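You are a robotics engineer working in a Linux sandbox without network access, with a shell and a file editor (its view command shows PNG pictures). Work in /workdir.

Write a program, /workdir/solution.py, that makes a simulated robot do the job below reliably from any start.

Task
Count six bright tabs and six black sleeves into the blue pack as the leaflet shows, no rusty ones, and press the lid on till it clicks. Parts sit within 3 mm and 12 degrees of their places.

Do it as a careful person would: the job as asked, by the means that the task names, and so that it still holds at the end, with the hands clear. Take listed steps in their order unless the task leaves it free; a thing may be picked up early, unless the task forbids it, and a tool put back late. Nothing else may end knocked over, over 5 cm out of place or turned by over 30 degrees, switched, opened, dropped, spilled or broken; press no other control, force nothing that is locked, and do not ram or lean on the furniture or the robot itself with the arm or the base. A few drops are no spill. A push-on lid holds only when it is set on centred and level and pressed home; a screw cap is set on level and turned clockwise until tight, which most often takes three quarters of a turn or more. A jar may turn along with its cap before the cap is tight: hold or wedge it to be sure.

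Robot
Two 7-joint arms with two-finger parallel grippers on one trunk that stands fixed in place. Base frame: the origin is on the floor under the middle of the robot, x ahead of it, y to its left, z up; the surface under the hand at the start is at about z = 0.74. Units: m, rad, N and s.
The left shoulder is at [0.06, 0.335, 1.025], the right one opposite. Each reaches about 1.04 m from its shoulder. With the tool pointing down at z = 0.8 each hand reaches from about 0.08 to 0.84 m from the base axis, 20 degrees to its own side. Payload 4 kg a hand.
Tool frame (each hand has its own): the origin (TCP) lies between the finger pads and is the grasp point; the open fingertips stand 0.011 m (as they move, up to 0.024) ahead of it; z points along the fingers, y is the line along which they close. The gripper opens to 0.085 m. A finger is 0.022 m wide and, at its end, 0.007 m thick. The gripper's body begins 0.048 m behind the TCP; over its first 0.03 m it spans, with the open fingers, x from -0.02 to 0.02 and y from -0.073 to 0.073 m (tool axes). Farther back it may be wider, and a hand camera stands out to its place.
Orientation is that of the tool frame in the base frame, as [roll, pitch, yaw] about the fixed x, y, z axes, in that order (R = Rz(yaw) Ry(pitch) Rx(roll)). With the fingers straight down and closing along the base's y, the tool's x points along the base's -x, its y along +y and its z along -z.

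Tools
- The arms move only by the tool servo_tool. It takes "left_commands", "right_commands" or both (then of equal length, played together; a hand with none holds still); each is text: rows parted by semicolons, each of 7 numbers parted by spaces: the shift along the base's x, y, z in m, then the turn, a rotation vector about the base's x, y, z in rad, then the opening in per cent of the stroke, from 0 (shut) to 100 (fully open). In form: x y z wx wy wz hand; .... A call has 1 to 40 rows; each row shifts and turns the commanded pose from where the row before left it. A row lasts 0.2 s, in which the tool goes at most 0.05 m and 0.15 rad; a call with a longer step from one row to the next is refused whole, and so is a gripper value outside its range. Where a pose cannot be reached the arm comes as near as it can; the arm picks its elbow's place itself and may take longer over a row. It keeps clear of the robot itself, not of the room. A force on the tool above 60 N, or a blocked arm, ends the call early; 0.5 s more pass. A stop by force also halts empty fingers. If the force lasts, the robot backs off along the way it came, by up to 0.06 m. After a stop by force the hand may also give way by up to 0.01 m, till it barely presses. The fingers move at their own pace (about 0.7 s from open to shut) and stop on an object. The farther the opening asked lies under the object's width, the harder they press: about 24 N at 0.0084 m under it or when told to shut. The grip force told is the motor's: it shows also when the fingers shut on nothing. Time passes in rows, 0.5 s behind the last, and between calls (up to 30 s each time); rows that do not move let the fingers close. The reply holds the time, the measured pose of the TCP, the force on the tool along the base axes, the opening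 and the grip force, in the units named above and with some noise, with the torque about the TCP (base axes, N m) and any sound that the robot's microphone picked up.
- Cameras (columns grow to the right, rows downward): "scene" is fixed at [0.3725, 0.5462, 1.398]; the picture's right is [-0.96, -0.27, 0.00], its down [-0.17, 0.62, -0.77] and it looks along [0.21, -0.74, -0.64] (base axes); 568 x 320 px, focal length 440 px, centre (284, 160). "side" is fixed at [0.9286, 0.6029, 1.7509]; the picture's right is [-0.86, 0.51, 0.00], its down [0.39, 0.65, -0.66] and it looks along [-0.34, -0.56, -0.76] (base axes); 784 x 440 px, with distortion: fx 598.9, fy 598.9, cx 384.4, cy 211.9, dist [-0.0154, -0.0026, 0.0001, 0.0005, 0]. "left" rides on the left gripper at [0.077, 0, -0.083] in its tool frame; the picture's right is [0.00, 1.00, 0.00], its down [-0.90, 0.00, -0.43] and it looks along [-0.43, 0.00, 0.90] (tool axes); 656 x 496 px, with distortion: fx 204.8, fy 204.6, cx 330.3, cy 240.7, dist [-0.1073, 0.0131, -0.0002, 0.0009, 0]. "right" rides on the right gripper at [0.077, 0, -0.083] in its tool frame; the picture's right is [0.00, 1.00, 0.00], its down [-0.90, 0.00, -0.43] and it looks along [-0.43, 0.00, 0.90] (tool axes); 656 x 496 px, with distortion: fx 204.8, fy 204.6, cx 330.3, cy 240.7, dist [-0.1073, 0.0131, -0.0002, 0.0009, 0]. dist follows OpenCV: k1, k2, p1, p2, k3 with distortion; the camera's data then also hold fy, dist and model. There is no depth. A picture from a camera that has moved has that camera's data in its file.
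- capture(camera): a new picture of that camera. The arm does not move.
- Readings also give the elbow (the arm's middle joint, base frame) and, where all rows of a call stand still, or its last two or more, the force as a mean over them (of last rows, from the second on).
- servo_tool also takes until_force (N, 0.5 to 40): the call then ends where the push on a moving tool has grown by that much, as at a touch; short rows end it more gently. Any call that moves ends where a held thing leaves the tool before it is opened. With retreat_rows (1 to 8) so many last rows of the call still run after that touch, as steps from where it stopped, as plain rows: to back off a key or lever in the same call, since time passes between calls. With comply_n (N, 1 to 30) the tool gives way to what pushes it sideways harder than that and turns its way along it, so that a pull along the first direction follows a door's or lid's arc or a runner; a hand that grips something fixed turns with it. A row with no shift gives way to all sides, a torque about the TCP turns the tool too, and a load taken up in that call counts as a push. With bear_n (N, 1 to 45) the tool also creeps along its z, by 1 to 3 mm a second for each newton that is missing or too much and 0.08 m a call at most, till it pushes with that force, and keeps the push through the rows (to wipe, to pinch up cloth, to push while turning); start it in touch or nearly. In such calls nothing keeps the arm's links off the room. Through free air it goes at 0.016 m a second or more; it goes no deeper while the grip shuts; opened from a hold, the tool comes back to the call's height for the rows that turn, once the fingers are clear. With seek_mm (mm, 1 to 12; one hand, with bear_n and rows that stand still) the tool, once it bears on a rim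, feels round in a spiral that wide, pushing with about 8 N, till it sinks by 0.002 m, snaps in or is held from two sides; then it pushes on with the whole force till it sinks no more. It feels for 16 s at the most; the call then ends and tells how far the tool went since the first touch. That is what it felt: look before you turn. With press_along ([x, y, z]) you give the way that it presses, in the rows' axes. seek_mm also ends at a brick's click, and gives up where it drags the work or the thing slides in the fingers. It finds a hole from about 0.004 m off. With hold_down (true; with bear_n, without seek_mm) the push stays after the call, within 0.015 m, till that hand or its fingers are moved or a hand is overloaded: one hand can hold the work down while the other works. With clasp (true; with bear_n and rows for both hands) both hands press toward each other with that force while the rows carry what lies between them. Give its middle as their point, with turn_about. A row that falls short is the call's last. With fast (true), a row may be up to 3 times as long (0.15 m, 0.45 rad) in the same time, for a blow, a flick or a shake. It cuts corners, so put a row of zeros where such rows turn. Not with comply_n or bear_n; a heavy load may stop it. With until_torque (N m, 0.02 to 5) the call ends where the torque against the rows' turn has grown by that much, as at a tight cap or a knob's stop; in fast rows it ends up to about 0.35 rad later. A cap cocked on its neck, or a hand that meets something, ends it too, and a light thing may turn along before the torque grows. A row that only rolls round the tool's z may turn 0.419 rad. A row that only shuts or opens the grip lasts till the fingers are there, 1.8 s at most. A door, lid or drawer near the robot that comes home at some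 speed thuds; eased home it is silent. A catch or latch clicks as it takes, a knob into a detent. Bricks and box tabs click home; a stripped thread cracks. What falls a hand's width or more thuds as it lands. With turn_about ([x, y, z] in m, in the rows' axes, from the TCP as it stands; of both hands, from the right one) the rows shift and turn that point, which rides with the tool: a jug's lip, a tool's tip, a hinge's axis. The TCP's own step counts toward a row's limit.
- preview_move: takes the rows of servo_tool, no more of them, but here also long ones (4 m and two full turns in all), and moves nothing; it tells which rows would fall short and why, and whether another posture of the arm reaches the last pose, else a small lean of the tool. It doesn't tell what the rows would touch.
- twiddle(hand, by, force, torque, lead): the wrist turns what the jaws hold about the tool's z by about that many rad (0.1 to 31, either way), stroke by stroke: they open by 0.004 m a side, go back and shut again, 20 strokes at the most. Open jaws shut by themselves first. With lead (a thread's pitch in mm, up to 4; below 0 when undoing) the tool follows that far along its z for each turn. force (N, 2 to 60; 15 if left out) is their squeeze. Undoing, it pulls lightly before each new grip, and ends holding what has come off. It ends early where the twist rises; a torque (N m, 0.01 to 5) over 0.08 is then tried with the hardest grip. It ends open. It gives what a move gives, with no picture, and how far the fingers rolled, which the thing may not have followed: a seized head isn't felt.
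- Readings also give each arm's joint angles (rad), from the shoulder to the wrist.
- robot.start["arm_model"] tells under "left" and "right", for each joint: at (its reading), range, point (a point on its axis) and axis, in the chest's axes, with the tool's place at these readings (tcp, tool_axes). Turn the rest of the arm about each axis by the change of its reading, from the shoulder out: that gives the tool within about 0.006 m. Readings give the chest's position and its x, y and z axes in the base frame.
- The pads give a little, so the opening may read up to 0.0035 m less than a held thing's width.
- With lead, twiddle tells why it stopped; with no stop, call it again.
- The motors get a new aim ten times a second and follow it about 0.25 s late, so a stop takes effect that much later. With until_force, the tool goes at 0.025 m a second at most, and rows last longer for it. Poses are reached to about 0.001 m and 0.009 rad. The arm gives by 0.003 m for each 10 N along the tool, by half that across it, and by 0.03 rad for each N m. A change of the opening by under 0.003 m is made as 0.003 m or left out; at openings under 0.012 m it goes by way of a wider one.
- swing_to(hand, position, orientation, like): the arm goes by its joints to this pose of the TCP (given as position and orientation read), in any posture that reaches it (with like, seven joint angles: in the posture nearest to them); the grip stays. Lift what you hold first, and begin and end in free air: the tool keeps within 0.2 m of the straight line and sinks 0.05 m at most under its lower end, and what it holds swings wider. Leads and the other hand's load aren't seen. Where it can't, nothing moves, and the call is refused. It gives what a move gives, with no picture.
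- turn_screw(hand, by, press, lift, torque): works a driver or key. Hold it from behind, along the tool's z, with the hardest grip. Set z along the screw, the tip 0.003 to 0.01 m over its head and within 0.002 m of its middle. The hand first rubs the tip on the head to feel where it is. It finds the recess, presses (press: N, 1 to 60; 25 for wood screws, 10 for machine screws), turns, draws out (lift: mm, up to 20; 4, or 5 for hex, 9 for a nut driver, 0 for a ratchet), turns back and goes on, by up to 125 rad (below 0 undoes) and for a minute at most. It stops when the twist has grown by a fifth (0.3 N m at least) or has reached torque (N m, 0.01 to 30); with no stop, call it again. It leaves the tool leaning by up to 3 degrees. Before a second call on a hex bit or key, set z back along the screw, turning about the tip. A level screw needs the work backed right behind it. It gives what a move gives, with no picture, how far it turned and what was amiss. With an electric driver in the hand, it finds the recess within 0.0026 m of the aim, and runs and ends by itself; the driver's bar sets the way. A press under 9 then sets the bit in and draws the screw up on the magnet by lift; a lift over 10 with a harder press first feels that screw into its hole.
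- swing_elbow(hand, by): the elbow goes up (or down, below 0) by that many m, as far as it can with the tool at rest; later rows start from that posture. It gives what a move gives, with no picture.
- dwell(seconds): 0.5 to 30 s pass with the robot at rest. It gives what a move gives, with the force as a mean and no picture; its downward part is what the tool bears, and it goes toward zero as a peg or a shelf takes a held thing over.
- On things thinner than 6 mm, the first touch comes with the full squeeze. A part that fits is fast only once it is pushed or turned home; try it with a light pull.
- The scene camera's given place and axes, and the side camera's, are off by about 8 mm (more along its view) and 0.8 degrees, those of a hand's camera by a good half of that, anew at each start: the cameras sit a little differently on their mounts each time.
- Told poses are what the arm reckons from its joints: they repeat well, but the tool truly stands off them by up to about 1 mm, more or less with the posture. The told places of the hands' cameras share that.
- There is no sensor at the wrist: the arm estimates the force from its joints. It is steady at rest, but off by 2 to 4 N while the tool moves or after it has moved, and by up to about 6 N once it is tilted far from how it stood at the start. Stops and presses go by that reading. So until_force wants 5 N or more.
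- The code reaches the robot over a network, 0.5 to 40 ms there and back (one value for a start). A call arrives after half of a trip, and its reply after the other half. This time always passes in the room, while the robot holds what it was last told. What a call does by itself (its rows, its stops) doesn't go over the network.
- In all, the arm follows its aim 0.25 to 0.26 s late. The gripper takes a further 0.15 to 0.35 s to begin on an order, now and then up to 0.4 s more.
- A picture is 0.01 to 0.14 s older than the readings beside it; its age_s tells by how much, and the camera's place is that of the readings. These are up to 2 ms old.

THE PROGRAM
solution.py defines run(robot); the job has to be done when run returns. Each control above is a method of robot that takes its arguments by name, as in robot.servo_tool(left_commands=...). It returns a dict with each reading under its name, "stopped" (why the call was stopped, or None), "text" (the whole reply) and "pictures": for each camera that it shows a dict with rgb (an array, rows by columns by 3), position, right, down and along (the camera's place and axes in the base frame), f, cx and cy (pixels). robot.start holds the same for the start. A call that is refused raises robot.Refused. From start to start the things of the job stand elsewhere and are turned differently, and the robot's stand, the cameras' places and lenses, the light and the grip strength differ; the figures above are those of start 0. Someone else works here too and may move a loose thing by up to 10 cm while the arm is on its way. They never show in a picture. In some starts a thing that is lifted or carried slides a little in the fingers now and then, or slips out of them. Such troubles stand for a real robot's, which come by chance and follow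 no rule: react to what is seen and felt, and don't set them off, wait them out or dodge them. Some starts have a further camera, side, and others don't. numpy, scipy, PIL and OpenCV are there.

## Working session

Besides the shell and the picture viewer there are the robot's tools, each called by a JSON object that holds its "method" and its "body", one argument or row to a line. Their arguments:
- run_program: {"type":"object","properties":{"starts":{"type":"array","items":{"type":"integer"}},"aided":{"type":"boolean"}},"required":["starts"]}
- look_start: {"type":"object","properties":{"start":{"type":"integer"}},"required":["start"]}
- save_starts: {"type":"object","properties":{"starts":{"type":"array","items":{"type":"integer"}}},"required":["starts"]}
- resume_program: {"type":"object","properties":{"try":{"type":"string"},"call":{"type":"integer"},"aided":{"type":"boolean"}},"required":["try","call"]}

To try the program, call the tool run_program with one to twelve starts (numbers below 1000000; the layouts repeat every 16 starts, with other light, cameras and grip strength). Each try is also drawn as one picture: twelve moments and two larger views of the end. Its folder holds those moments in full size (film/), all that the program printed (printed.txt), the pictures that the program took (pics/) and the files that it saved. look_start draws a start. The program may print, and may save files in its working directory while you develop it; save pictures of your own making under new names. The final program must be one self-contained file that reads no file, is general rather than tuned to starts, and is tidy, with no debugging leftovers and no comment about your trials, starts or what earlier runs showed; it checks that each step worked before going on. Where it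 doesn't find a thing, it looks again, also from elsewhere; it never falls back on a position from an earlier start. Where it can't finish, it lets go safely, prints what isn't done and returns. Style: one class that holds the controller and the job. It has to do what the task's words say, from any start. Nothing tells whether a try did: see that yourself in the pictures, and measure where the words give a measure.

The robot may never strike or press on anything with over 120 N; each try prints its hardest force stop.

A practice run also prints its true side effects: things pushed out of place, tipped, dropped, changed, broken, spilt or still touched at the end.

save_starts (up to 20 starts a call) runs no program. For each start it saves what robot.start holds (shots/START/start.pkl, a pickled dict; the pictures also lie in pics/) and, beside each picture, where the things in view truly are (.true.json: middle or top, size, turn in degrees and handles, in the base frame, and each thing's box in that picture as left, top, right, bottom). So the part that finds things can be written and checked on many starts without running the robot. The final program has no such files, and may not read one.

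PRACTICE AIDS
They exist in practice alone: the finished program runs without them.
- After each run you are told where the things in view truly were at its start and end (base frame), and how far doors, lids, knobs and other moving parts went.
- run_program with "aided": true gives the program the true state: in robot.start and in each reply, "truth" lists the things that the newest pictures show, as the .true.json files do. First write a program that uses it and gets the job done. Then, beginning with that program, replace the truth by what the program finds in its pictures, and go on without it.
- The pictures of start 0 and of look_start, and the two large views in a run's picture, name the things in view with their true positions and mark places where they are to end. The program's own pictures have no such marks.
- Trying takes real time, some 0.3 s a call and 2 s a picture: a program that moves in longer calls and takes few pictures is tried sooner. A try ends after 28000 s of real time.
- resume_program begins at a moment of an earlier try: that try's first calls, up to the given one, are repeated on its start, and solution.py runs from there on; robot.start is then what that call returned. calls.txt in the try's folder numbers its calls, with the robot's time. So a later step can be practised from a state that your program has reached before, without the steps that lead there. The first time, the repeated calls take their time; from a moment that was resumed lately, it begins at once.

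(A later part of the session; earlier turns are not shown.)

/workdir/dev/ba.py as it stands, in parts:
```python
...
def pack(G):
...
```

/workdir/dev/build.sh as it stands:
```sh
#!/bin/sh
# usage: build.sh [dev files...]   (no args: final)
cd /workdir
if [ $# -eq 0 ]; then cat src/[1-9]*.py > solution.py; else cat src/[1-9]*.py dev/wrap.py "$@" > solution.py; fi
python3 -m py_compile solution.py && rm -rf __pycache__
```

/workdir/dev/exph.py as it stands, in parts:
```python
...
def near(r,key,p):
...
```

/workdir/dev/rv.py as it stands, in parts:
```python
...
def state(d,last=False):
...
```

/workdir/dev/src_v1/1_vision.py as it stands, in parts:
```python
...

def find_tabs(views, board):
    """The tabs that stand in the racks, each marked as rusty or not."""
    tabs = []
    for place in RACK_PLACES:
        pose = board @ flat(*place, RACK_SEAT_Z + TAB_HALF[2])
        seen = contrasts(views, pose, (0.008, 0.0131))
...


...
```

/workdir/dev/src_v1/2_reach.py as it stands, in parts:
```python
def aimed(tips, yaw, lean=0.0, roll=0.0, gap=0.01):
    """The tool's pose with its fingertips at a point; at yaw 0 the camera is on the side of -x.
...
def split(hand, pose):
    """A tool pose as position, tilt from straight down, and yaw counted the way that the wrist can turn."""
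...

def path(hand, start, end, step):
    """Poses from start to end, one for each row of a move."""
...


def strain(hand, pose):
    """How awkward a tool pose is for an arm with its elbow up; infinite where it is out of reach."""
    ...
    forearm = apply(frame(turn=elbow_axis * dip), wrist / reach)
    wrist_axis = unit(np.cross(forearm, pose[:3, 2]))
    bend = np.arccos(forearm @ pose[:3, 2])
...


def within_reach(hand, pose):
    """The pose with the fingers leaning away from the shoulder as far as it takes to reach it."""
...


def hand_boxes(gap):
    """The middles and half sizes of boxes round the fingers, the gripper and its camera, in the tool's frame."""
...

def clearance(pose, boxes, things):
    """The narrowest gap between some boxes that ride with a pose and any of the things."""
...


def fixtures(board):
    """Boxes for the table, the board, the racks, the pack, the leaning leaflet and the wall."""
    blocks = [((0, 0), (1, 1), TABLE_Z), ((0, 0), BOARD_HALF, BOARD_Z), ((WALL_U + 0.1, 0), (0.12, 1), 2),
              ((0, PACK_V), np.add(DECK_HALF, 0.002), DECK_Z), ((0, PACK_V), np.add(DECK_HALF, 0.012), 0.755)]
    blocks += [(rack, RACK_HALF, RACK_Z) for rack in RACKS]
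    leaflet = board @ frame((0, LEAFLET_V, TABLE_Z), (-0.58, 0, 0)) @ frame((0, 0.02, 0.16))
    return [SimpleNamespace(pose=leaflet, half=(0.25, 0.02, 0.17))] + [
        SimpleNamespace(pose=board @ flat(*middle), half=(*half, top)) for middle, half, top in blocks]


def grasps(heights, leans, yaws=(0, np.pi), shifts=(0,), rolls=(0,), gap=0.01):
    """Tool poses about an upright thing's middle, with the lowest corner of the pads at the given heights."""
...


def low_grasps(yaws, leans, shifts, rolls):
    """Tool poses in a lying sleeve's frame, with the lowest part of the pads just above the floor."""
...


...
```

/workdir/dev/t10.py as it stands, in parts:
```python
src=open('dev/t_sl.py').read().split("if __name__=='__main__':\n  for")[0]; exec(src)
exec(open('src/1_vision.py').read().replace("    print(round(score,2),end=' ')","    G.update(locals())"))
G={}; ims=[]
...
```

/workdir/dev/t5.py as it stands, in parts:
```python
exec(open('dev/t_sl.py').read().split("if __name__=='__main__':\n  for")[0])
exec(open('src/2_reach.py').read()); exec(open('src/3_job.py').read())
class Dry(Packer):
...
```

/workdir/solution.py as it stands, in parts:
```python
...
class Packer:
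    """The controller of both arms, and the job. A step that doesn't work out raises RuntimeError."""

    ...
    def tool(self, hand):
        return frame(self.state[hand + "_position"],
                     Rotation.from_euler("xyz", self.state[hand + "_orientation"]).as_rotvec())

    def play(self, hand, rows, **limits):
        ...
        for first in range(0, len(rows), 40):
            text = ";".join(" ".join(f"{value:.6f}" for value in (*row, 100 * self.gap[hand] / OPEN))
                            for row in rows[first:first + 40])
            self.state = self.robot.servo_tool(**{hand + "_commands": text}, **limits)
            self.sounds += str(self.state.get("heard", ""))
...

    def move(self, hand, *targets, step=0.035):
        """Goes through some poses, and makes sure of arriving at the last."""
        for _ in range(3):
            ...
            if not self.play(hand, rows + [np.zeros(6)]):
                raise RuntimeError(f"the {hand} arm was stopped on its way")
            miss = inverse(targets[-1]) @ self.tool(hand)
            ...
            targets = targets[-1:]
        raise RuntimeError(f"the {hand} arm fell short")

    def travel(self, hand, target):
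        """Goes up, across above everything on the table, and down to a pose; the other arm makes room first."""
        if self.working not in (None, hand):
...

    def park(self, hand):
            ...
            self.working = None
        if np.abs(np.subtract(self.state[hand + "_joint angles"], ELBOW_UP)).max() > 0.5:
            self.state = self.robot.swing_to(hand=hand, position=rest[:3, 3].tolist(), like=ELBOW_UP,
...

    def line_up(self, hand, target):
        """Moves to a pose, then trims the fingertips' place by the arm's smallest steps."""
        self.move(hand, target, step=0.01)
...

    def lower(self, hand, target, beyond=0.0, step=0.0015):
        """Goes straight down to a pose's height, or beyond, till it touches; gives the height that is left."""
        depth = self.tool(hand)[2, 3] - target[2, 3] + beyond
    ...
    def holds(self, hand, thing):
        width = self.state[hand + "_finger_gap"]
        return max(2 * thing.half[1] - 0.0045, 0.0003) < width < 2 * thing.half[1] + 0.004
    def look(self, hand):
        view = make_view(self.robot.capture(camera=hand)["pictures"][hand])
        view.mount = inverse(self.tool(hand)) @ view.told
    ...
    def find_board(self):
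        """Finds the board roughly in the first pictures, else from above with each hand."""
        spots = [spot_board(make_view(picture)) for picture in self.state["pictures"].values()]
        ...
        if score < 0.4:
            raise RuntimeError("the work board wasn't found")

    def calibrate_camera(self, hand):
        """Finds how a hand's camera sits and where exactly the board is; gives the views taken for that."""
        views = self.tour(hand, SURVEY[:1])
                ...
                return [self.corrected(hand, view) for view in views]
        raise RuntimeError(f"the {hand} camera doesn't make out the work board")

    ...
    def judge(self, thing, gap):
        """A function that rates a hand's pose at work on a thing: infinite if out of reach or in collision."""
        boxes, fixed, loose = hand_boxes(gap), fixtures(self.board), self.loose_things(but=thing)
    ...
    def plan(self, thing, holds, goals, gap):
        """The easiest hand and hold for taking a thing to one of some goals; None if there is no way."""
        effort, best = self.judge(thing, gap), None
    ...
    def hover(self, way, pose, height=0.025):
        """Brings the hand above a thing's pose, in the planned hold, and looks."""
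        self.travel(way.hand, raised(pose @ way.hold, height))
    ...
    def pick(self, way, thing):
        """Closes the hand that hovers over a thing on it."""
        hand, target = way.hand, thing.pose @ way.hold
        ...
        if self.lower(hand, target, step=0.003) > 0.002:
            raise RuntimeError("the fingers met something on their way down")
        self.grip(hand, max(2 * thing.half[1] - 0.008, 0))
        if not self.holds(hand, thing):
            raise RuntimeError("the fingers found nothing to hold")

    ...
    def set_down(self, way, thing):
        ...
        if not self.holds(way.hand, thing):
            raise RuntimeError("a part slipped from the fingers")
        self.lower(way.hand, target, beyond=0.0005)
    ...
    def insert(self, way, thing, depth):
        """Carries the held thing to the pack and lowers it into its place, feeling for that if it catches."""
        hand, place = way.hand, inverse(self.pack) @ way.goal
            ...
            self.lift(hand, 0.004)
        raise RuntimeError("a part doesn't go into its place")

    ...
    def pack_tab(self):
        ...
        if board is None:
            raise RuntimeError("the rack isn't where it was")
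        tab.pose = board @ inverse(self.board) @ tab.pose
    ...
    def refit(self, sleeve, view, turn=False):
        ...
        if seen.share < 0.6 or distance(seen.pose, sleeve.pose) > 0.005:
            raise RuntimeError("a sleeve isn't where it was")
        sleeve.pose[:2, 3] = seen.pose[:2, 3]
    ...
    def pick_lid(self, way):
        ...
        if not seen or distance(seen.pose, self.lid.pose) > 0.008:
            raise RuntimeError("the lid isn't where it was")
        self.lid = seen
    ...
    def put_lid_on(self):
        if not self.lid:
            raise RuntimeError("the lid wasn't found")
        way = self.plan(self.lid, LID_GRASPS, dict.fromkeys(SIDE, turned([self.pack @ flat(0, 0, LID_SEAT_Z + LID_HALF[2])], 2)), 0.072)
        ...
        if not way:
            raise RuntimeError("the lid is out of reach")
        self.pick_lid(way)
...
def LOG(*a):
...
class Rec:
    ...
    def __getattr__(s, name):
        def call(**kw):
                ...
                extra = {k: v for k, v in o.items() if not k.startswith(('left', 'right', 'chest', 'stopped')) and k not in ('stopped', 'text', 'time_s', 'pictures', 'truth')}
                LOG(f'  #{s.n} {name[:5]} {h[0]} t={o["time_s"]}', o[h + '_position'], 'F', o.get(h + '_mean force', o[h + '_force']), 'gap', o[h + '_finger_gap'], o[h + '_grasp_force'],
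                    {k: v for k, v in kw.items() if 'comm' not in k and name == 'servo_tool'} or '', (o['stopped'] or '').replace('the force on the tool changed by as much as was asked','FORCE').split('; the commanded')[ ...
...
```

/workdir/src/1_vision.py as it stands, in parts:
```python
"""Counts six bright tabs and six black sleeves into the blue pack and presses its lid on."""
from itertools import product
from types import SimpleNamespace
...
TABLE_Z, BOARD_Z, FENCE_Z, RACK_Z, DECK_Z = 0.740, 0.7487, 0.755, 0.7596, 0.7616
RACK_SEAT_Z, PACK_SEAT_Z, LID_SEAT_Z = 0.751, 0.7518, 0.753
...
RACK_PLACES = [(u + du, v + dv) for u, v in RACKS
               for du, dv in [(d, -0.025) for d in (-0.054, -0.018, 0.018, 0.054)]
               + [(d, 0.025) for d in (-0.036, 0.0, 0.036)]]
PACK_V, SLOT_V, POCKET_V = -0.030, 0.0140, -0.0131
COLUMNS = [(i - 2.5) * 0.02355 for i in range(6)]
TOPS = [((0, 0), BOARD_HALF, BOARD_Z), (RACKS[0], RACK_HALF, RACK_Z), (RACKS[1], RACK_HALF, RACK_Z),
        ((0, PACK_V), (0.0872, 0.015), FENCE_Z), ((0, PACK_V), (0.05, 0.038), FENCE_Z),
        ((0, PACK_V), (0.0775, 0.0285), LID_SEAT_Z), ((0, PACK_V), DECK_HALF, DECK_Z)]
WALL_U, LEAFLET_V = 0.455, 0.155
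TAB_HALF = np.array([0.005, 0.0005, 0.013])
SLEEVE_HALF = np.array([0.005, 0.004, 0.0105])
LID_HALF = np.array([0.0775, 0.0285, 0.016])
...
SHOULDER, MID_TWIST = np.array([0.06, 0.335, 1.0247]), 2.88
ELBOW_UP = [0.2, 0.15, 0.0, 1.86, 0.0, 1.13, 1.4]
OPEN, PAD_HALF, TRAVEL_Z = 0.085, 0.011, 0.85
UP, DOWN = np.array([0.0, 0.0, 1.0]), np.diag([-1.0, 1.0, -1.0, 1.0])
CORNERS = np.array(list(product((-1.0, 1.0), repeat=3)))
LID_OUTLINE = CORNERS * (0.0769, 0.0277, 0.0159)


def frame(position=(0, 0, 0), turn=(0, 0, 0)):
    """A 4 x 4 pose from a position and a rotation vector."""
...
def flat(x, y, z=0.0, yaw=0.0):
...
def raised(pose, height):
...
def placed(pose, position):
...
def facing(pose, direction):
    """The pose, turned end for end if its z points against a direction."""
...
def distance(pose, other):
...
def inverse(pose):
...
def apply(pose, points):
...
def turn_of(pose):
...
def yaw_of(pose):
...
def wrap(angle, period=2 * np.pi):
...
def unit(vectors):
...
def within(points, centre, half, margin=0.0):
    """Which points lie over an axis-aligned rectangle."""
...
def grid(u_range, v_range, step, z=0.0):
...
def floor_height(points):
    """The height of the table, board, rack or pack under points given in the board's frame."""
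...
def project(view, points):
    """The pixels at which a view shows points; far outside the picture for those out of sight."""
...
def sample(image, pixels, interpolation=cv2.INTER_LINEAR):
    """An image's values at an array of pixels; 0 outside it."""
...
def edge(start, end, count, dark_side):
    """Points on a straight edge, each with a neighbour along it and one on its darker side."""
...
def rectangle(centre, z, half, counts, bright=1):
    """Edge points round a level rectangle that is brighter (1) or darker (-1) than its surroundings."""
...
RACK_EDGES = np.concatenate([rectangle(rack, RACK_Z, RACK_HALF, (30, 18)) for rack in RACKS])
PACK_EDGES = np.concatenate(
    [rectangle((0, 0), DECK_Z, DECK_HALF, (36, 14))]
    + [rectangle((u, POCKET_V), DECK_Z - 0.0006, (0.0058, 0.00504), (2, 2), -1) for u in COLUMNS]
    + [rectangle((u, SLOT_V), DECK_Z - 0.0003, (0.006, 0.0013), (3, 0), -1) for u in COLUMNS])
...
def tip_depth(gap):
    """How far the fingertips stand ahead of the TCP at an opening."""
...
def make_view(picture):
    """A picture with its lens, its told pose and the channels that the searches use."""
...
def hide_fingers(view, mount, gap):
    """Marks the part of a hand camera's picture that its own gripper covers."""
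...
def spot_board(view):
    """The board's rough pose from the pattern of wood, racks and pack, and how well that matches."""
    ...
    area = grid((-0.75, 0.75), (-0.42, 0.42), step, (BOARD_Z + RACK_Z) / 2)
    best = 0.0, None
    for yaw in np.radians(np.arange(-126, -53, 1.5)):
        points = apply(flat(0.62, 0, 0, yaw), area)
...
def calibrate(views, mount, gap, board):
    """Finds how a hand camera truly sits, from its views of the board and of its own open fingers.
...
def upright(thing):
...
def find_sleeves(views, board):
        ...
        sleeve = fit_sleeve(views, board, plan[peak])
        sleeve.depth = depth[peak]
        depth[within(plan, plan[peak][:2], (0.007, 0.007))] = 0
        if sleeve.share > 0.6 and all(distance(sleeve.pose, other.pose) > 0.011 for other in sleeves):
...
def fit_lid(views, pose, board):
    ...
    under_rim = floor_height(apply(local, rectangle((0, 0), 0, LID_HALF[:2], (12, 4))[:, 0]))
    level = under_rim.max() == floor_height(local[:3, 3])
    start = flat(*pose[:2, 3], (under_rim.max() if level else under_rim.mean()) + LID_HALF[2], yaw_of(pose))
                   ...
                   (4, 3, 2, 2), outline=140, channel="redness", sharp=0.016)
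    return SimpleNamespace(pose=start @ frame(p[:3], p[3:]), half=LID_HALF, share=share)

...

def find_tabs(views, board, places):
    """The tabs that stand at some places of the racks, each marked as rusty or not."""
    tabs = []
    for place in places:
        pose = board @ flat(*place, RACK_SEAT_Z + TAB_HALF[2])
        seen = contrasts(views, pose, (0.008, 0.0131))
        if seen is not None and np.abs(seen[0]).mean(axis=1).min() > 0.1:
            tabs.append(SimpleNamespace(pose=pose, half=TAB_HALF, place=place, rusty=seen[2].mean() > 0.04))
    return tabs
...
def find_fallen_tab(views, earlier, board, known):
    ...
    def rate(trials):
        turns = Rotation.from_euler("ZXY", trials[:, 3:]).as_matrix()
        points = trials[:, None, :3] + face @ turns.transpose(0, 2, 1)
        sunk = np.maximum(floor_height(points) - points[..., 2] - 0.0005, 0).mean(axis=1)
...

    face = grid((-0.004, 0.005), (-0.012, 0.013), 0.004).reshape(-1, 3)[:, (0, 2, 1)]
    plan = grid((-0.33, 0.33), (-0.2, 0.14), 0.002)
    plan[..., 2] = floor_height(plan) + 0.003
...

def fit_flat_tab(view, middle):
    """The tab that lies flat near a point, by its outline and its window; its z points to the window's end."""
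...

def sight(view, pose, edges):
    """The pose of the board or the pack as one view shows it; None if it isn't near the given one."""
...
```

```bash
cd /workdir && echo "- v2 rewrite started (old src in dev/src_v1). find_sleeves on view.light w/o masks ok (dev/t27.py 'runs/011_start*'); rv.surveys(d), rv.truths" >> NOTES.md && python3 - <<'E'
def sub(a,b):
    global s
    assert s.count(a)==1,(s.count(a),a); s=s.replace(a,b)
def between(a,b,new):
    global s
    i=s.index(a); j=s.index(b,i) if b else len(s); s=s[:i]+new+s[j:]
p='src/1_vision.py'; s=open(p).read()
sub('        sleeve.depth = depth[peak]\n','')
sub('    best = 0.0, None\n    for yaw in np.radians(np.arange(-126','    best = -1.0, None\n    for yaw in np.radians(np.arange(-126')
sub('half=LID_HALF, share=share)','half=LID_HALF, share=share, level=level)')
sub('level = under_rim.max() == floor_height(local[:3, 3])','level = under_rim.max() == floor_height(local[:3, 3]) <= BOARD_Z')
open(p,'w').write(s)
p='src/2_reach.py'; s=open(p).read()
between('    wrist_axis = unit(np.cross(forearm','def within_reach','''    wrist_axis, bend = unit(np.cross(forearm, pose[:3, 2])), np.arccos(forearm @ pose[:3, 2])
    if wrist_axis @ elbow_axis < -0.1:
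        wrist_axis, bend = -wrist_axis, -bend
    twist = wrap(SIDE[hand] * np.arctan2(-wrist_axis @ pose[:3, 0], wrist_axis @ pose[:3, 1]) - MID_TWIST)
    if not -0.8 < bend < 1.85 or abs(twist) > 2.7:
        return np.inf
    wrist_strain = ((bend - 1.1) / 0.75) ** 4 if bend > 0.35 else 4 - 2 * wrist_axis @ elbow_axis
    return (reach / 0.72) ** 12 + (twist / 2.5) ** 4 + wrist_strain + 1 - wrist_axis @ elbow_axis


''')
sub('''def clearance(''','''def own_box(thing):
    return np.zeros((1, 3)), thing.half[None]


def top_of(thing):
    return thing.pose[2, 3] + np.abs(thing.pose[2, :3]) @ thing.half


def clearance(''')
between('def fixtures(','def grasps(','''def fixtures(board):
    """Boxes for the table, the wall, the leaning leaflet, and the board with its racks and the pack."""
    blocks = TOPS + [((0, 0), (1, 1), TABLE_Z), ((WALL_U + 0.1, 0), (0.12, 1), 2)]
    leaflet = board @ frame((0, LEAFLET_V, TABLE_Z), (-0.58, 0, 0)) @ frame((0, 0.02, 0.16))
    return [SimpleNamespace(pose=leaflet, half=(0.25, 0.02, 0.17))] + [
        SimpleNamespace(pose=board @ flat(*middle), half=(*half, top)) for middle, half, top in blocks]


''')
between('def low_grasps(',None,'''def low_grasps(yaws, leans, shifts, rolls=(0,), depth=0.003):
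    """Tool poses in a lying thing's frame, with the lowest corner of the pads at a depth under its middle."""
    return [inverse(LYING) @ flat(0, 0, 0, yaw) @ aimed((shift, 0, 0.017 * abs(roll) - depth), 0, lean, roll)
            @ frame((np.sign(lean) * PAD_HALF, 0, 0))
            for yaw, lean, shift, roll in product(yaws, leans, shifts, rolls)
            if lean == 0 or shift * np.sign(lean) > -0.008]


def bite(hold):
    """The share of a tab that lies between the pads in a hold."""
    points = apply(inverse(hold), TAB_FACE)
    return np.mean((np.abs(points[:, 0]) < PAD_HALF) & (points[:, 2] < tip_depth(0.01) - 0.001))


def turned(poses, count):
    """Each pose at so many headings."""
    return [placed(flat(0, 0, 0, 2 * np.pi * i / count) @ pose, pose[:3, 3]) for pose in poses for i in range(count)]


def overhangs(board, tab):
    """Poses round the top on which a tab lies, in which its window's end stands out over the edge."""
    place = apply(inverse(board), tab.pose[:3, 3])
    return [board @ flat(*point, np.arctan2(*(outside - point)[1::-1])) @ flat(-0.005, 0, TAB_HALF[1]) @ LYING
            for centre, half, z in TOPS if within(place, centre, half) and z == floor_height(place)
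            for point, _, outside in rectangle(centre, z, half, [round(side / 0.002) for side in half])]


# Ways to take hold of things: the tool's poses in the thing's frame, and the opening with which it comes.
ALL_ROUND = np.arange(24) * np.pi / 12
TAB_GRASPS = grasps([0.001, 0.006], np.arange(-5, 6) * 0.1), 0.008
OVERHANG_GRASPS = low_grasps([0], [1.0], (0.0104, 0.012), depth=0.005), 0.018
SLIDING_HOLDS = [frame((shift, 0, 0)) @ hold for shift in (0, -0.005, 0.005)
                 for hold in low_grasps(ALL_ROUND[::6], [0], [0], depth=-0.001)]
SLEEVE_GRASPS = (grasps([0.0025, 0.0045], [0], shifts=(0, -0.005, 0.005))
                 + grasps([0.002], [-0.2, -0.1, 0.1, 0.2])), 0.015
STANDING_GRASPS = (grasps([-0.005, 0.0, 0.004], [0], ALL_ROUND, (0, -0.006, 0.006))
                   + grasps([-0.007, -0.001], np.arange(-5, 0) * 0.15, ALL_ROUND)), 0.018
RAISING_GRASPS = low_grasps([0], (0.95, 1.05), [0.0055]), 0.018
LYING_GRASPS = low_grasps((0, np.pi), np.arange(-5, 3) * 0.15, np.arange(-2, 3) * 0.005, (0, -0.1, 0.1)), 0.018
WIDE_GRASPS = low_grasps(ALL_ROUND, np.arange(-3, 1) * 0.2, np.arange(-2, 3) * 0.005), 0.032
LID_GRASPS = grasps([-0.004], np.arange(-2, 3) * 0.1, gap=2 * LID_HALF[1]), 0.072
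ANY_LID_GRASPS = grasps([-0.002, 0.004], np.arange(-4, 5) * 0.12, shifts=(0, -0.025, 0.025),
                        rolls=np.arange(-3, 4) * 0.08, gap=2 * LID_HALF[1]), 0.072
''')
open(p,'w').write(s)
p='src/1_vision.py'; s=open(p).read()
sub('    face = grid((-0.004, 0.005), (-0.012, 0.013), 0.004).reshape(-1, 3)[:, (0, 2, 1)]\n','')
sub('+ face @ turns','+ TAB_FACE @ turns')
sub('LID_OUTLINE = CORNERS * (0.0769, 0.0277, 0.0159)\n','LID_OUTLINE = CORNERS * (0.0769, 0.0277, 0.0159)\nTAB_FACE = np.array(list(product(range(-1, 2), [0], range(-3, 4)))) * 0.004\n')
open(p,'w').write(s)
E
cat > src/3_job.py <<'E'


# Stops for pictures over a hand's half of the board: distance from the middle, v, z and the wrist's twist.
SURVEY = [(0.0, -0.03, 0.9, 0.15), (0.0, 0.1, 0.9, 0.15), (0.2, 0.1, 0.9, 0.3), (0.2, -0.03, 0.9, 0.3),
          (0.21, -0.045, 0.82, 0.15), (0.135, -0.045, 0.82, 0.15), (0.035, -0.045, 0.82, 0.15)]
BACKWARD_LOOK = [(0.09, -0.03, 0.82, 3.6)]
WIDER_SURVEY = [(0.3, 0.1, 0.88, 1.0), (0.3, -0.05, 0.9, 4.6), (0.25, -0.2, 0.92, 2.4), (0.05, -0.15, 0.92, 3.0),
                (0.08, 0.08, 0.88, 1.8)]

# Offsets along and across the pack at which a part that catches is tried.
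FEELING = np.array([(0, 0), (1, 0), (-1, 0), (0, 1), (0, -1), (2, 0), (-2, 0), (0, 2), (0, -2), (1, 1), (-1, -1),
                    (1, -1), (-1, 1), (3, 0), (-3, 0), (4, 0), (-4, 0)]) * 0.0015
MOST_STEPS, MOST_SETBACKS = 70, 16


class Packer:
    """The controller of both arms, and the job. A step that doesn't work out raises RuntimeError."""

    def __init__(self, robot):
        self.robot, self.state = robot, robot.start
        self.gap = dict.fromkeys(SIDE, OPEN)
        self.working = None    # the hand that is out over the table
        self.carrying = None   # the plan for the thing that it holds
        self.failed = []       # tool poses that didn't work out
        self.sounds = ""
        self.correction, self.camera = {}, {}
        self.board = self.pack = self.lid = self.fallen_tab = self.first_stock = None
        self.tabs, self.sleeves = [], []
        self.slots, self.pockets = [False] * len(COLUMNS), [False] * len(COLUMNS)
        self.closed = False

    # Moving and sensing

    def tool(self, hand):
        return frame(self.state[hand + "_position"],
                     Rotation.from_euler("xyz", self.state[hand + "_orientation"]).as_rotvec())

    def fail(self, pose, trouble):
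        """Gives up a step, noting the tool's pose so that another is preferred next time."""
        self.failed.append(pose)
        raise RuntimeError(trouble)

    def play(self, hand, rows, **limits):
        """Plays rows of shifts and turns; tells why they were stopped, if they were."""
        for first in range(0, len(rows), 40):
            text = ";".join(" ".join(f"{value:.6f}" for value in (*row, 100 * self.gap[hand] / OPEN))
                            for row in rows[first:first + 40])
            self.state = self.robot.servo_tool(**{hand + "_commands": text}, **limits)
            self.sounds += str(self.state.get("heard", ""))
            if self.state["stopped"]:
                break
        return self.state["stopped"]

    def move(self, hand, *targets, step=0.035):
        """Goes through some poses, and makes sure of arriving at the last."""
        for _ in range(3):
            stopped = self.play(hand, rows_along(route(hand, [self.tool(hand), *targets], step)))
            if stopped and self.carrying and not self.holds(hand):
                raise RuntimeError("a part slipped from the fingers")
            if stopped:
                self.fail(targets[-1], f"the {hand} arm was stopped on its way")
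            miss = inverse(targets[-1]) @ self.tool(hand)
            if np.linalg.norm(miss[:3, 3]) < 0.003 and np.linalg.norm(turn_of(miss)) < 0.025:
                return
            targets = targets[-1:]
        self.fail(targets[-1], f"the {hand} arm fell short")

    def travel(self, hand, target):
        """Goes up, across above everything on the table, and down to a pose; the other arm makes room first."""
        if self.working not in (None, hand):
            self.park(self.working)
        self.working = hand
        level = max([DECK_Z + 0.018] + [top_of(thing) for thing in self.loose_things()]) + 0.05
        above = [raised(pose, max(level - pose[2, 3], 0)) for pose in (self.tool(hand), target)]
        boxes, fixed = hand_boxes(self.gap[hand]), fixtures(self.board)
        room = [clearance(pose, boxes, fixed) for pose in route(hand, above, 0.035)]
        if min(room) < min(room[0], room[-1], 0):
            above[1:1] = [placed(pose, np.array([0.55, SIDE[hand] * 0.15, 0.9])) for pose in above]
        self.move(hand, *above, target)

    def park(self, hand):
        """Brings an arm to rest in front of its shoulder, with its elbow up."""
        rest = flat(0.40, SIDE[hand] * 0.27, 1.0, SIDE[hand] * np.pi / 2) @ DOWN
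        if self.working == hand:
            self.travel(hand, rest)
            self.working = None
        if np.abs(np.subtract(self.state[hand + "_joint angles"], ELBOW_UP)).max() > 0.5:
            self.state = self.robot.swing_to(hand=hand, position=rest[:3, 3].tolist(), like=ELBOW_UP,
                                             orientation=Rotation.from_matrix(rest[:3, :3]).as_euler("xyz").tolist())

    def line_up(self, hand, target):
        """Moves to a pose, then trims the fingertips' place by the arm's smallest steps."""
        self.move(hand, target, step=0.01)
        for _ in range(3):
            miss = np.round(apply(target, (0, 0, 0.035)) - apply(self.tool(hand), (0, 0, 0.035)), 3)[:2]
            if not miss.any():
                break
            self.play(hand, [np.r_[miss, np.zeros(4)], STILL])

    def lower(self, hand, target, beyond=0.0, step=0.0015):
        """Goes straight down to a pose's height, or beyond, till it touches; gives the height that is left."""
        depth = self.tool(hand)[2, 3] - target[2, 3] + beyond
        count = max(int(np.ceil(depth / step)), 1)
        self.play(hand, [(0, 0, -depth / count, 0, 0, 0)] * count + [STILL], until_force=6)
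        return self.tool(hand)[2, 3] - target[2, 3]

    def lift(self, hand, height):
        self.move(hand, raised(self.tool(hand), height), step=0.006)

    def grip(self, hand, gap):
        self.gap[hand] = gap
        self.play(hand, [STILL] * 3)

    def holds(self, hand):
        return self.state[hand + "_grasp_force"] > 3 and self.state[hand + "_finger_gap"] > 0.0004

    def look(self, hand):
        view = make_view(self.robot.capture(camera=hand)["pictures"][hand])
        view.mount = inverse(self.tool(hand)) @ view.told
        view.gap = self.state[hand + "_finger_gap"]
        return self.corrected(hand, view) if hand in self.correction else view

    def corrected(self, hand, view):
        view.pose = view.told @ self.correction[hand]
        hide_fingers(view, view.mount @ self.correction[hand], view.gap)
        return view

    def look_from(self, hand, pose, gap):
        self.gap[hand] = gap
        self.travel(hand, pose)
        return self.look(hand)

    def tour(self, hand, stops):
        side = SIDE[hand]
        poses = [self.board @ flat(-side * u, v, z, np.pi / 2 + side * twist) @ DOWN for u, v, z, twist in stops]
        return [self.look_from(hand, within_reach(hand, pose), OPEN) for pose in poses]

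    def look_down_on(self, thing, preferred):
        """A close view from right above a thing, with the preferred hand if it can; None if neither can."""
        effort, options = self.judge(None, OPEN), []
        for hand, yaw, lean, z in product(SIDE, ALL_ROUND, (-0.2, -0.33), (0.797, 0.812)):
            pose = aimed((0, 0, z), yaw, lean, gap=OPEN)
            pose[:2, 3] += (thing.pose[:3, 3] - apply(pose, self.camera[hand]))[:2]
            options.append((effort(hand, pose) + 2 * (hand != preferred) + 100 * z, hand, pose))
        cost, hand, pose = min(options, key=lambda option: option[0])
        return self.look_from(hand, pose, OPEN) if cost < np.inf else None

    # Finding things

    def find_board(self):
        """Finds the board roughly in the first pictures, else from above with each hand."""
        spots = [spot_board(make_view(picture)) for picture in self.robot.start["pictures"].values()]
        score, self.board = max(spots, key=lambda spot: spot[0])
        for hand in ("right", "left"):
            self.park(hand)
        for hand, x in product(SIDE, (0.45, 0.6)):
            if score < 0.6:
                above = flat(x, SIDE[hand] * 0.15, 1.0, SIDE[hand] * 0.3) @ DOWN
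                spots.append(spot_board(self.look_from(hand, above, OPEN)))
                score, self.board = max(spots, key=lambda spot: spot[0])
        score, self.board = spot_board(self.tour("left", SURVEY[:1])[0])
        if score < 0.4:
            raise RuntimeError("the work board wasn't found")

    def calibrate_camera(self, hand):
        """Finds how a hand's camera sits and where exactly the board is; gives the views taken for that."""
        views = []
        for stops in (SURVEY + BACKWARD_LOOK, WIDER_SURVEY):
            views += self.tour(hand, stops)
            mount = frame(np.mean([view.mount[:3, 3] for view in views], axis=0),
                          np.mean([turn_of(view.mount) for view in views], axis=0))
            result = calibrate(views, mount, views[0].gap, self.board)
            if result:
                self.correction[hand], self.board = result
                self.camera[hand] = (mount @ self.correction[hand])[:3, 3]
                self.pack = self.board @ flat(0, PACK_V)
                return [self.corrected(hand, view) for view in views]
        raise RuntimeError(f"the {hand} camera doesn't make out the work board")

    def take_stock(self):
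        """Looks over the whole work place, and again from elsewhere while something is missing."""
        if not self.correction:
            self.find_board()
        hands, views = sorted(SIDE, key=lambda hand: hand != self.working), []
        for hand in hands:
            views += self.tour(hand, SURVEY) if hand in self.correction else self.calibrate_camera(hand)
        views = registered(views, self.board)
        self.count(views)
        self.lid, sleeves = None, self.sleeves
        for hand in (*reversed(hands), None):
            self.look_for_lid(views)
            found = [self.lid, self.list_sleeves(views, sleeves), self.list_tabs(views)]
            if all(found) or not hand:
                break
            views += registered(self.tour(hand, WIDER_SURVEY), self.board)
        if not self.first_stock:
            self.first_stock = SimpleNamespace(views=views, things=deepcopy(self.loose_things()))

    def count(self, views):
        """Corrects the tally of the pack's slots and pockets as far as some views show them."""
        if self.filled():
            return
        for column in range(len(COLUMNS)):
            tab = shows_tab(views, self.seat(column, SLOT_V, TAB_HALF))
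            self.slots[column] = self.slots[column] if tab is None else tab
            self.pockets[column] &= shows_sleeve(views, self.seat(column, POCKET_V, SLEEVE_HALF)) is not False

    def list_tabs(self, views):
        """Finds the tabs that aren't packed; tells whether there are enough bright ones."""
        self.tabs, self.fallen_tab = find_tabs(views, self.board), None
        missing = self.slots.count(False) - sum(not tab.rusty for tab in self.tabs)
        if missing > 0 and self.first_stock:
            known = self.first_stock.things + self.loose_things()
            self.fallen_tab = find_fallen_tab(views, self.first_stock.views, self.board, known)
        return missing <= 0 or bool(self.fallen_tab)

    def list_sleeves(self, views, earlier):
        """Finds the sleeves that aren't packed; tells whether there are enough."""
        self.sleeves = find_sleeves([without_things(view, self.packed_things()) for view in views], self.board)
        for sleeve in self.sleeves:
            sleeve.awkward = not upright(sleeve)
            same = [other for other in earlier if not upright(other) and distance(other.pose, sleeve.pose) < 0.11]
            if same and not upright(sleeve):
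                sleeve.pose = facing(sleeve.pose, same[0].pose[:3, 2])
        return len(self.sleeves) >= self.pockets.count(False)

    def look_for_lid(self, views):
        """Looks closely at the places where the lid may be, till it is found; adds to the views."""
        for guess in guess_lid(views, self.board) + [self.lid_seat()]:
            if not self.lid:
                hand = "left" if guess[1, 3] > 0 else "right"
                u, v, _ = np.minimum(apply(inverse(self.board), guess[:3, 3]), (0.33, 0.1, 1))
                close = self.tour(hand, [(-SIDE[hand] * u, v, 0.86, 0.4), (-SIDE[hand] * u, v, 0.84, 1.6)])
                self.lid = find_lid(close, guess, self.board)
                views += registered(close, self.board)

    def find_pack(self, view):
        """Corrects the pack's pose, which has some play in its nest, from a close view."""
        seen = sight(view, self.pack, PACK_EDGES)
        if seen is None:
            raise RuntimeError("the pack isn't seen in its nest")
        self.pack = seen

    def refit(self, sleeve, view):
        """Corrects a sleeve's place from a close view; gives the sleeve as that view alone shows it."""
        if upright(sleeve):
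            seen = fit_standing([view], self.board, sleeve.pose[:3, 3])
        else:
            seen = fit_lying([view], sleeve.pose)
        if seen.share < 0.5 or distance(seen.pose, sleeve.pose) > 0.009:
            self.fail(self.tool(self.working), "a sleeve isn't where it was")
        position = np.r_[seen.pose[:2, 3], sleeve.pose[2, 3]]
        sleeve.pose = placed(sleeve.pose if upright(sleeve) else seen.pose, position)
        return seen

    # Planning

    def filled(self):
        return all(self.slots + self.pockets)

    def seat(self, column, v, half):
        return self.pack @ flat(COLUMNS[column], v, PACK_SEAT_Z + half[2])

    def lid_seat(self):
        return self.pack @ flat(0, 0, LID_SEAT_Z + LID_HALF[2])

    def column_of(self, pose):
        return np.argmin(np.abs(np.subtract(COLUMNS, (inverse(self.pack) @ pose)[0, 3])))

    def next_seat(self, thing, row, v):
        """The empty place of a row for a thing, both ways round: on the thing's side, from the middle outward."""
        side = np.sign((inverse(self.pack) @ thing.pose)[0, 3])
        empty = sorted(np.flatnonzero(np.logical_not(row)), key=lambda i: (COLUMNS[i] * side < 0, abs(COLUMNS[i])))
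        seats = [self.seat(column, v, thing.half) for column in empty]
        return turned([seat for seat in seats if clearance(seat, own_box(thing), self.loose_things()) > 0][:1], 2)

    def packed_things(self):
        return [SimpleNamespace(pose=self.seat(column, v, half), half=half)
                for row, v, half in ((self.slots, SLOT_V, TAB_HALF), (self.pockets, POCKET_V, SLEEVE_HALF))
                for column in np.flatnonzero(row)]

    def loose_things(self, but=None):
        things = *self.packed_things(), *self.tabs, *self.sleeves, self.lid
        return [thing for thing in things if thing and thing is not but]

    def free_spots(self, thing, z, rows=(-0.15, -0.195)):
        """Poses at a height, in front of the board unless rows of v are given, where a thing has room."""
        spots = [self.board @ flat(u, v, z) for u in np.arange(-4, 5) * 0.05 for v in rows]
        return [spot for spot in spots if clearance(spot, own_box(thing), self.loose_things(but=thing)) > 0.03
                and all(strain(hand, spot @ aimed((0, 0, 0), -np.pi / 2)) < np.inf for hand in SIDE)]

    def judge(self, thing, gap):
        """A function that rates a hand's pose at work on a thing: infinite if out of reach or in collision."""
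        boxes, fixed, loose = hand_boxes(gap), fixtures(self.board), self.loose_things(but=thing)

        def effort(hand, pose):
            awkward = strain(hand, pose)
            if awkward == np.inf or clearance(pose, boxes, fixed) < 0.0005:
                return np.inf
            room = clearance(pose, boxes, loose)
            lean = np.linalg.norm(pose[:2, 2]) + 2 * abs(pose[2, 1])
            failures = sum(distance(pose, other) < 0.05 and np.abs(pose - other).max() < 0.14 for other in self.failed)
            return awkward + 3 * lean + 5 * np.exp(-room / 0.003) + failures ** 2 if room > 0.0015 else np.inf

        return effort

    def plan(self, thing, ways_to_hold, goals):
        """The easiest hand and hold for taking a thing to one of some goals; None if there is no way."""
        holds, gap = ways_to_hold
        effort, best = self.judge(thing, gap), None
        picks = [(effort(hand, thing.pose @ hold) + 0.2 * (hand != self.working)
                  + np.linalg.norm(apply(hold, (0, 0, tip_depth(gap)))) / thing.half.max(), hand, hold)
                 for hand in SIDE for hold in holds]
        for first, hand, hold in sorted(picks, key=lambda pick: pick[0]):
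            if first >= (best.first + 0.5 if best else np.inf):
                break
            for goal in goals:
                turn = abs(split(hand, goal @ hold)[6] - split(hand, thing.pose @ hold)[6])
                cost = first + effort(hand, goal @ hold) + 0.15 * turn
                if cost < (best.cost if best else np.inf):
                    best = SimpleNamespace(cost=cost, first=first, thing=thing, hand=hand, hold=hold, goal=goal, gap=gap)
        return best

    def easiest(self, ways):
        return min(filter(None, ways), key=lambda way: way.cost + 2 * (way.hand != self.working), default=None)

    def plan_aside(self, thing):
        """A way to take the lid or a sleeve to a free spot, a lying sleeve so that it stands or can be stood up."""
        if thing is self.lid:
            spots = self.free_spots(thing, TABLE_Z + LID_HALF[2], (-0.175, -0.22))
            return self.plan(thing, ANY_LID_GRASPS, turned(spots, 2))
        standing = turned(self.free_spots(thing, TABLE_Z + SLEEVE_HALF[2]), 12)
        way = self.plan(thing, STANDING_GRASPS if upright(thing) else RAISING_GRASPS, standing)
        if way or upright(thing):
            return way
        holds, gap = RAISING_GRASPS
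        effort = self.judge(thing, gap)
        lying = sorted((spot @ LYING for spot in turned(self.free_spots(thing, TABLE_Z + SLEEVE_HALF[1]), 12)),
                       key=lambda spot: min(effort(hand, spot @ hold) for hand in SIDE for hold in holds))[:12]
        return self.plan(thing, LYING_GRASPS, lying) or self.plan(thing, WIDE_GRASPS, lying)

    def plan_slide(self, tab):
        """A hand and its route for sliding a flat tab to where it can be taken by its edges; None if there is none."""
        effort, things = self.judge(tab, 0), fixtures(self.board) + self.loose_things()
        seats = self.next_seat(tab, self.slots, SLOT_V)
        for goal in sorted(overhangs(self.board, tab), key=lambda pose: distance(pose, tab.pose))[:120]:
            if not self.plan(SimpleNamespace(pose=goal, half=TAB_HALF), OVERHANG_GRASPS, seats):
                continue
            inside, ways = goal @ frame((0, 0, -0.012)), []
            for hand, hold in product(SIDE, SLIDING_HOLDS):
                corners = tab.pose, placed(tab.pose, inside[:3, 3]), inside, goal
                poses = route(hand, [corner @ hold for corner in corners], 0.005)
                cost = max(effort(hand, pose) for pose in poses) + 0.05 * len(poses) + 200 * abs(hold[0, 3])
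                if cost < np.inf and all(clearance(pose @ inverse(hold), own_box(tab), things) > -0.0015
                                         for pose in poses):
                    ways.append(SimpleNamespace(cost=cost, thing=tab, hand=hand, poses=poses, goal=goal))
            if ways:
                return self.easiest(ways)
        return None

    # Handling

    def hover(self, way, pose, height):
        """Brings the hand above a thing's pose, in the planned hold, and looks."""
        return self.look_from(way.hand, raised(pose @ way.hold, height), self.gap[way.hand] if self.carrying else way.gap)

    def pick(self, way):
        """Closes the hand that hovers over a thing on it."""
        hand, target = way.hand, way.thing.pose @ way.hold
        self.line_up(hand, raised(target, 0.02))
        if self.lower(hand, target, step=0.003) > 0.002:
            self.fail(target, "the fingers met something on their way down")
        self.carrying = way
        self.grip(hand, max(2 * way.thing.half[1] - 0.008, 0))
        if not self.holds(hand):
            self.fail(target, "the fingers found nothing to hold")

    def pick_sleeve(self, way):
        before = raised(way.thing.pose @ way.hold @ frame((0, 0, -0.025)), 0.015)
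        self.refit(way.thing, self.look_from(way.hand, before, way.gap + 0.015))
        self.grip(way.hand, way.gap)
        self.pick(way)

    def pick_lid(self, way):
        views = [self.hover(way, self.lid.pose, height) for height in (0.07, 0.035)]
        seen = find_lid(views, self.lid.pose, self.board)
        if not seen or distance(seen.pose, self.lid.pose) > 0.008:
            self.fail(self.tool(way.hand), "the lid isn't where it was")
        self.lid.pose = seen.pose
        self.pick(way)

    def release(self):
        way, self.carrying = self.carrying, None
        self.grip(way.hand, max(way.gap, 0.014))
        self.lift(way.hand, 0.035)

    def set_down(self, way):
        """Carries the held thing to a free spot; the longer it is, the more its height there may be off."""
        target, play = way.goal @ way.hold, 0.08 * way.thing.half.max()
        self.lift(way.hand, 0.02)
        self.travel(way.hand, raised(target, 0.025))
        if self.lower(way.hand, target, beyond=play, step=0.002) > 0.005 + play:
            self.fail(target, "something is in the way at the free spot")
        self.release()
        way.thing.pose, way.thing.awkward, way.thing.level = way.goal, way.goal[2, 2] < 0.5, True

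    def insert(self, way, depth):
        """Carries the held thing to the pack and lowers it into its place, feeling for that if it catches."""
        hand, place = way.hand, inverse(self.pack) @ way.goal
        self.lift(hand, 0.02)
        self.find_pack(self.hover(way, way.goal, depth + 0.02))
        for offset in FEELING:
            target = self.pack @ flat(*offset) @ place @ way.hold
            self.line_up(hand, raised(target, depth + 0.008))
            if not self.holds(hand):
                raise RuntimeError("a part slipped from the fingers")
            if self.lower(hand, target, beyond=0.003) < depth - 0.0033:
                self.release()
                return
            self.lift(hand, 0.008)
        self.fail(target, "a part doesn't go into its place")

    def pack_part(self, way, row):
        """Puts the held tab or sleeve into the pack, and looks whether it stands there."""
        self.insert(way, DECK_Z - PACK_SEAT_Z)
        column, side = self.column_of(way.goal), SIDE[way.hand]
        before = self.pack @ flat(COLUMNS[column] + side * 0.025, -0.025, 0.82, np.pi / 2 + side * 0.4) @ DOWN
        view = self.look_from(way.hand, within_reach(way.hand, before), 0.05)
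        self.find_pack(view)
        shows, v = (shows_tab, SLOT_V) if row is self.slots else (shows_sleeve, POCKET_V)
        row[column] = bool(shows([view], self.seat(column, v, way.thing.half)))
        if not row[column]:
            raise RuntimeError("a part isn't seen in its place")
        self.count([view])

    def move_aside(self, things):
        """Takes the first of some sleeves or lids that can be reached to a free spot; tells whether one could."""
        way = next(filter(None, map(self.plan_aside, things)), None)
        if way:
            if way.thing is self.lid:
                self.pick_lid(way)
            else:
                self.pick_sleeve(way)
            self.set_down(way)
        return bool(way)

    def make_room(self, things, trouble):
        """Moves the nearest sleeve or the lid away from some things that the hands can't get at."""
        def room(other):
            return clearance(other.pose, own_box(other), things)

        others = [other for other in (*self.sleeves, self.lid) if other and all(other is not t for t in things)]
        if not self.move_aside(sorted((other for other in others if room(other) < 0.07), key=room)):
            raise RuntimeError(trouble)

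    def slide(self, way):
        """Drags a flat tab along under the shut fingertips, which lag a little behind their aim."""
        hand, start, end = way.hand, way.poses[0], way.poses[-1]
        self.gap[hand] = 0
        self.travel(hand, raised(start, 0.035))
        self.grip(hand, 0)
        self.line_up(hand, raised(start, 0.02))
        if self.lower(hand, start, beyond=0.002, step=0.002) > 0.003:
            self.fail(start, "the fingers met something on their way down")
        if self.play(hand, [STILL] * 3 + rows_along(way.poses), bear_n=8):
            self.fail(start, "the fallen tab doesn't slide")
        self.play(hand, [np.r_[(end - self.tool(hand))[:2, 3], np.zeros(4)], STILL], bear_n=8)
        self.lift(hand, 0.035)
        way.thing.pose = way.goal

    def lay_flat(self, tab):
        """Pinches a tab that stands on edge or leans somewhere, and tips it over near the board's front edge."""
        closing = tab.pose[:3, 1 if abs(tab.pose[2, 1]) < 0.75 else 0]
        level = inverse(tab.pose) @ flat(*tab.pose[:3, 3], np.arctan2(-closing[0], closing[1]))
        holds = [level @ hold for hold in grasps(np.arange(-4, 6) * 0.0015, [0], shifts=np.arange(-3, 4) * 0.004)]
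        spots = self.free_spots(tab, BOARD_Z + top_of(tab) - tab.pose[2, 3] + 0.007, [-0.085])
        tipped = [spot @ flat(0, 0, 0, np.pi / 2) @ frame(turn=(roll, 0, 0)) @ inverse(level)
                  for spot in turned(spots, 2) for roll in (-0.35, 0.35)]
        for share in (0.55, 0.3, 0.1):
            way = self.plan(tab, ([hold for hold in holds if bite(hold) > share], 0.018), tipped)
            if way:
                self.hover(way, tab.pose, 0.03)
                self.pick(way)
                self.set_down(way)
                self.take_stock()
                return
        self.make_room([tab], "a fallen tab is out of reach")

    def let_go(self):
        """Puts back what the working hand holds, lifts it clear and brings it to rest."""
        way = self.carrying
        if way and self.holds(way.hand):
            origin = way.thing.pose @ way.hold
            if distance(origin, self.tool(way.hand)) > 0.005:
                self.travel(way.hand, raised(origin, 0.03))
                self.line_up(way.hand, raised(origin, 0.02))
                self.lower(way.hand, origin)
        if way:
            self.release()
        if self.working:
            self.park(self.working)

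    # The job

    def pack_tab(self):
        bright = [tab for tab in self.tabs if not tab.rusty]
        way = self.easiest(self.plan(tab, TAB_GRASPS, self.next_seat(tab, self.slots, SLOT_V)) for tab in bright)
        if not way:
            self.make_room(bright, "no bright tab was found within reach")
            return
        tab = way.thing
        board = sight(self.hover(way, tab.pose, 0.025), self.board, RACK_EDGES)
        if board is None:
            self.fail(self.tool(way.hand), "the rack isn't where it was")
        tab.pose = board @ inverse(self.board) @ tab.pose
        self.pick(way)
        self.tabs = [other for other in self.tabs if other is not tab]
        self.pack_part(way, self.slots)

    def rescue_tab(self):
        """Takes a fallen tab a step on: to lie flat, then to overhang an edge, and from there into the pack."""
        tab = self.fallen_tab
        view = abs(tab.pose[2, 1]) > 0.9 and self.look_down_on(tab, "left" if tab.pose[1, 3] > 0 else "right")
        seen = view and find_flat_tab(view, self.board, tab.pose[:3, 3])
        if not seen:
            self.lay_flat(tab)
            return
        tab.pose = seen.pose
        way = self.plan(tab, OVERHANG_GRASPS, self.next_seat(tab, self.slots, SLOT_V))
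        if way:
            self.hover(way, tab.pose, 0.03)
            self.pick(way)
            self.fallen_tab = None
            self.pack_part(way, self.slots)
            return
        way = self.plan_slide(tab)
        if way:
            self.slide(way)
        else:
            self.make_room([tab], "a fallen tab is out of reach")

    def pack_sleeve(self):
        """Packs a standing sleeve whose oval is plain from above; else fetches an awkward one to a free spot."""
        def way_in(sleeve):
            return self.plan(sleeve, SLEEVE_GRASPS, self.next_seat(sleeve, self.pockets, POCKET_V))

        sleeves = self.sleeves[:self.pockets.count(False)]
        way = self.easiest(way_in(sleeve) for sleeve in sleeves if not sleeve.awkward)
        if not way:
            if not self.move_aside(sorted(sleeves, key=upright, reverse=True)):
                self.make_room(sleeves, "no sleeve was found within reach")
            return
        sleeve = way.thing
        view = self.look_down_on(sleeve, way.hand)
        seen = view and self.refit(sleeve, view)
        if seen:
            sleeve.pose = seen.pose
        way = seen and seen.share > 0.88 and way_in(sleeve)
        if not way:
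            sleeve.awkward = True
            return
        self.pick_sleeve(way)
        if self.state[way.hand + "_finger_gap"] > 2 * SLEEVE_HALF[1] + 0.00095:
            raise RuntimeError("a sleeve isn't held across its narrow side")
        self.sleeves = [other for other in self.sleeves if other is not sleeve]
        self.pack_part(way, self.pockets)

    def put_lid_on(self):
        if not self.lid:
            raise RuntimeError("the lid wasn't found")
        way = self.lid.level and self.plan(self.lid, LID_GRASPS, turned([self.lid_seat()], 2))
        if way:
            self.pick_lid(way)
            self.sounds = ""
            self.insert(way, DECK_Z - LID_SEAT_Z)
            self.lid.pose = self.lid_seat()
            self.press_lid(way.hand)
        elif not self.move_aside([self.lid]):
            raise RuntimeError("the lid is out of reach")

    def press_lid(self, hand):
        """Feels with shut fingers whether the lid sits low, and presses on its middle till it clicks."""
        self.grip(hand, 0)
        top = within_reach(hand, self.lid_seat() @ aimed(UP * LID_HALF[2], np.pi / 2 * (1 + SIDE[hand])))
        self.move(hand, raised(top, 0.012))
        if self.lower(hand, top, beyond=0.004) > 0.004:
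            raise RuntimeError("the lid sits too high to be pressed")
        for force in (15, 30, 45):
            self.play(hand, [STILL] * 10, bear_n=force, press_along=[0, 0, -1])
            if "snap" in self.sounds or "click" in self.sounds:
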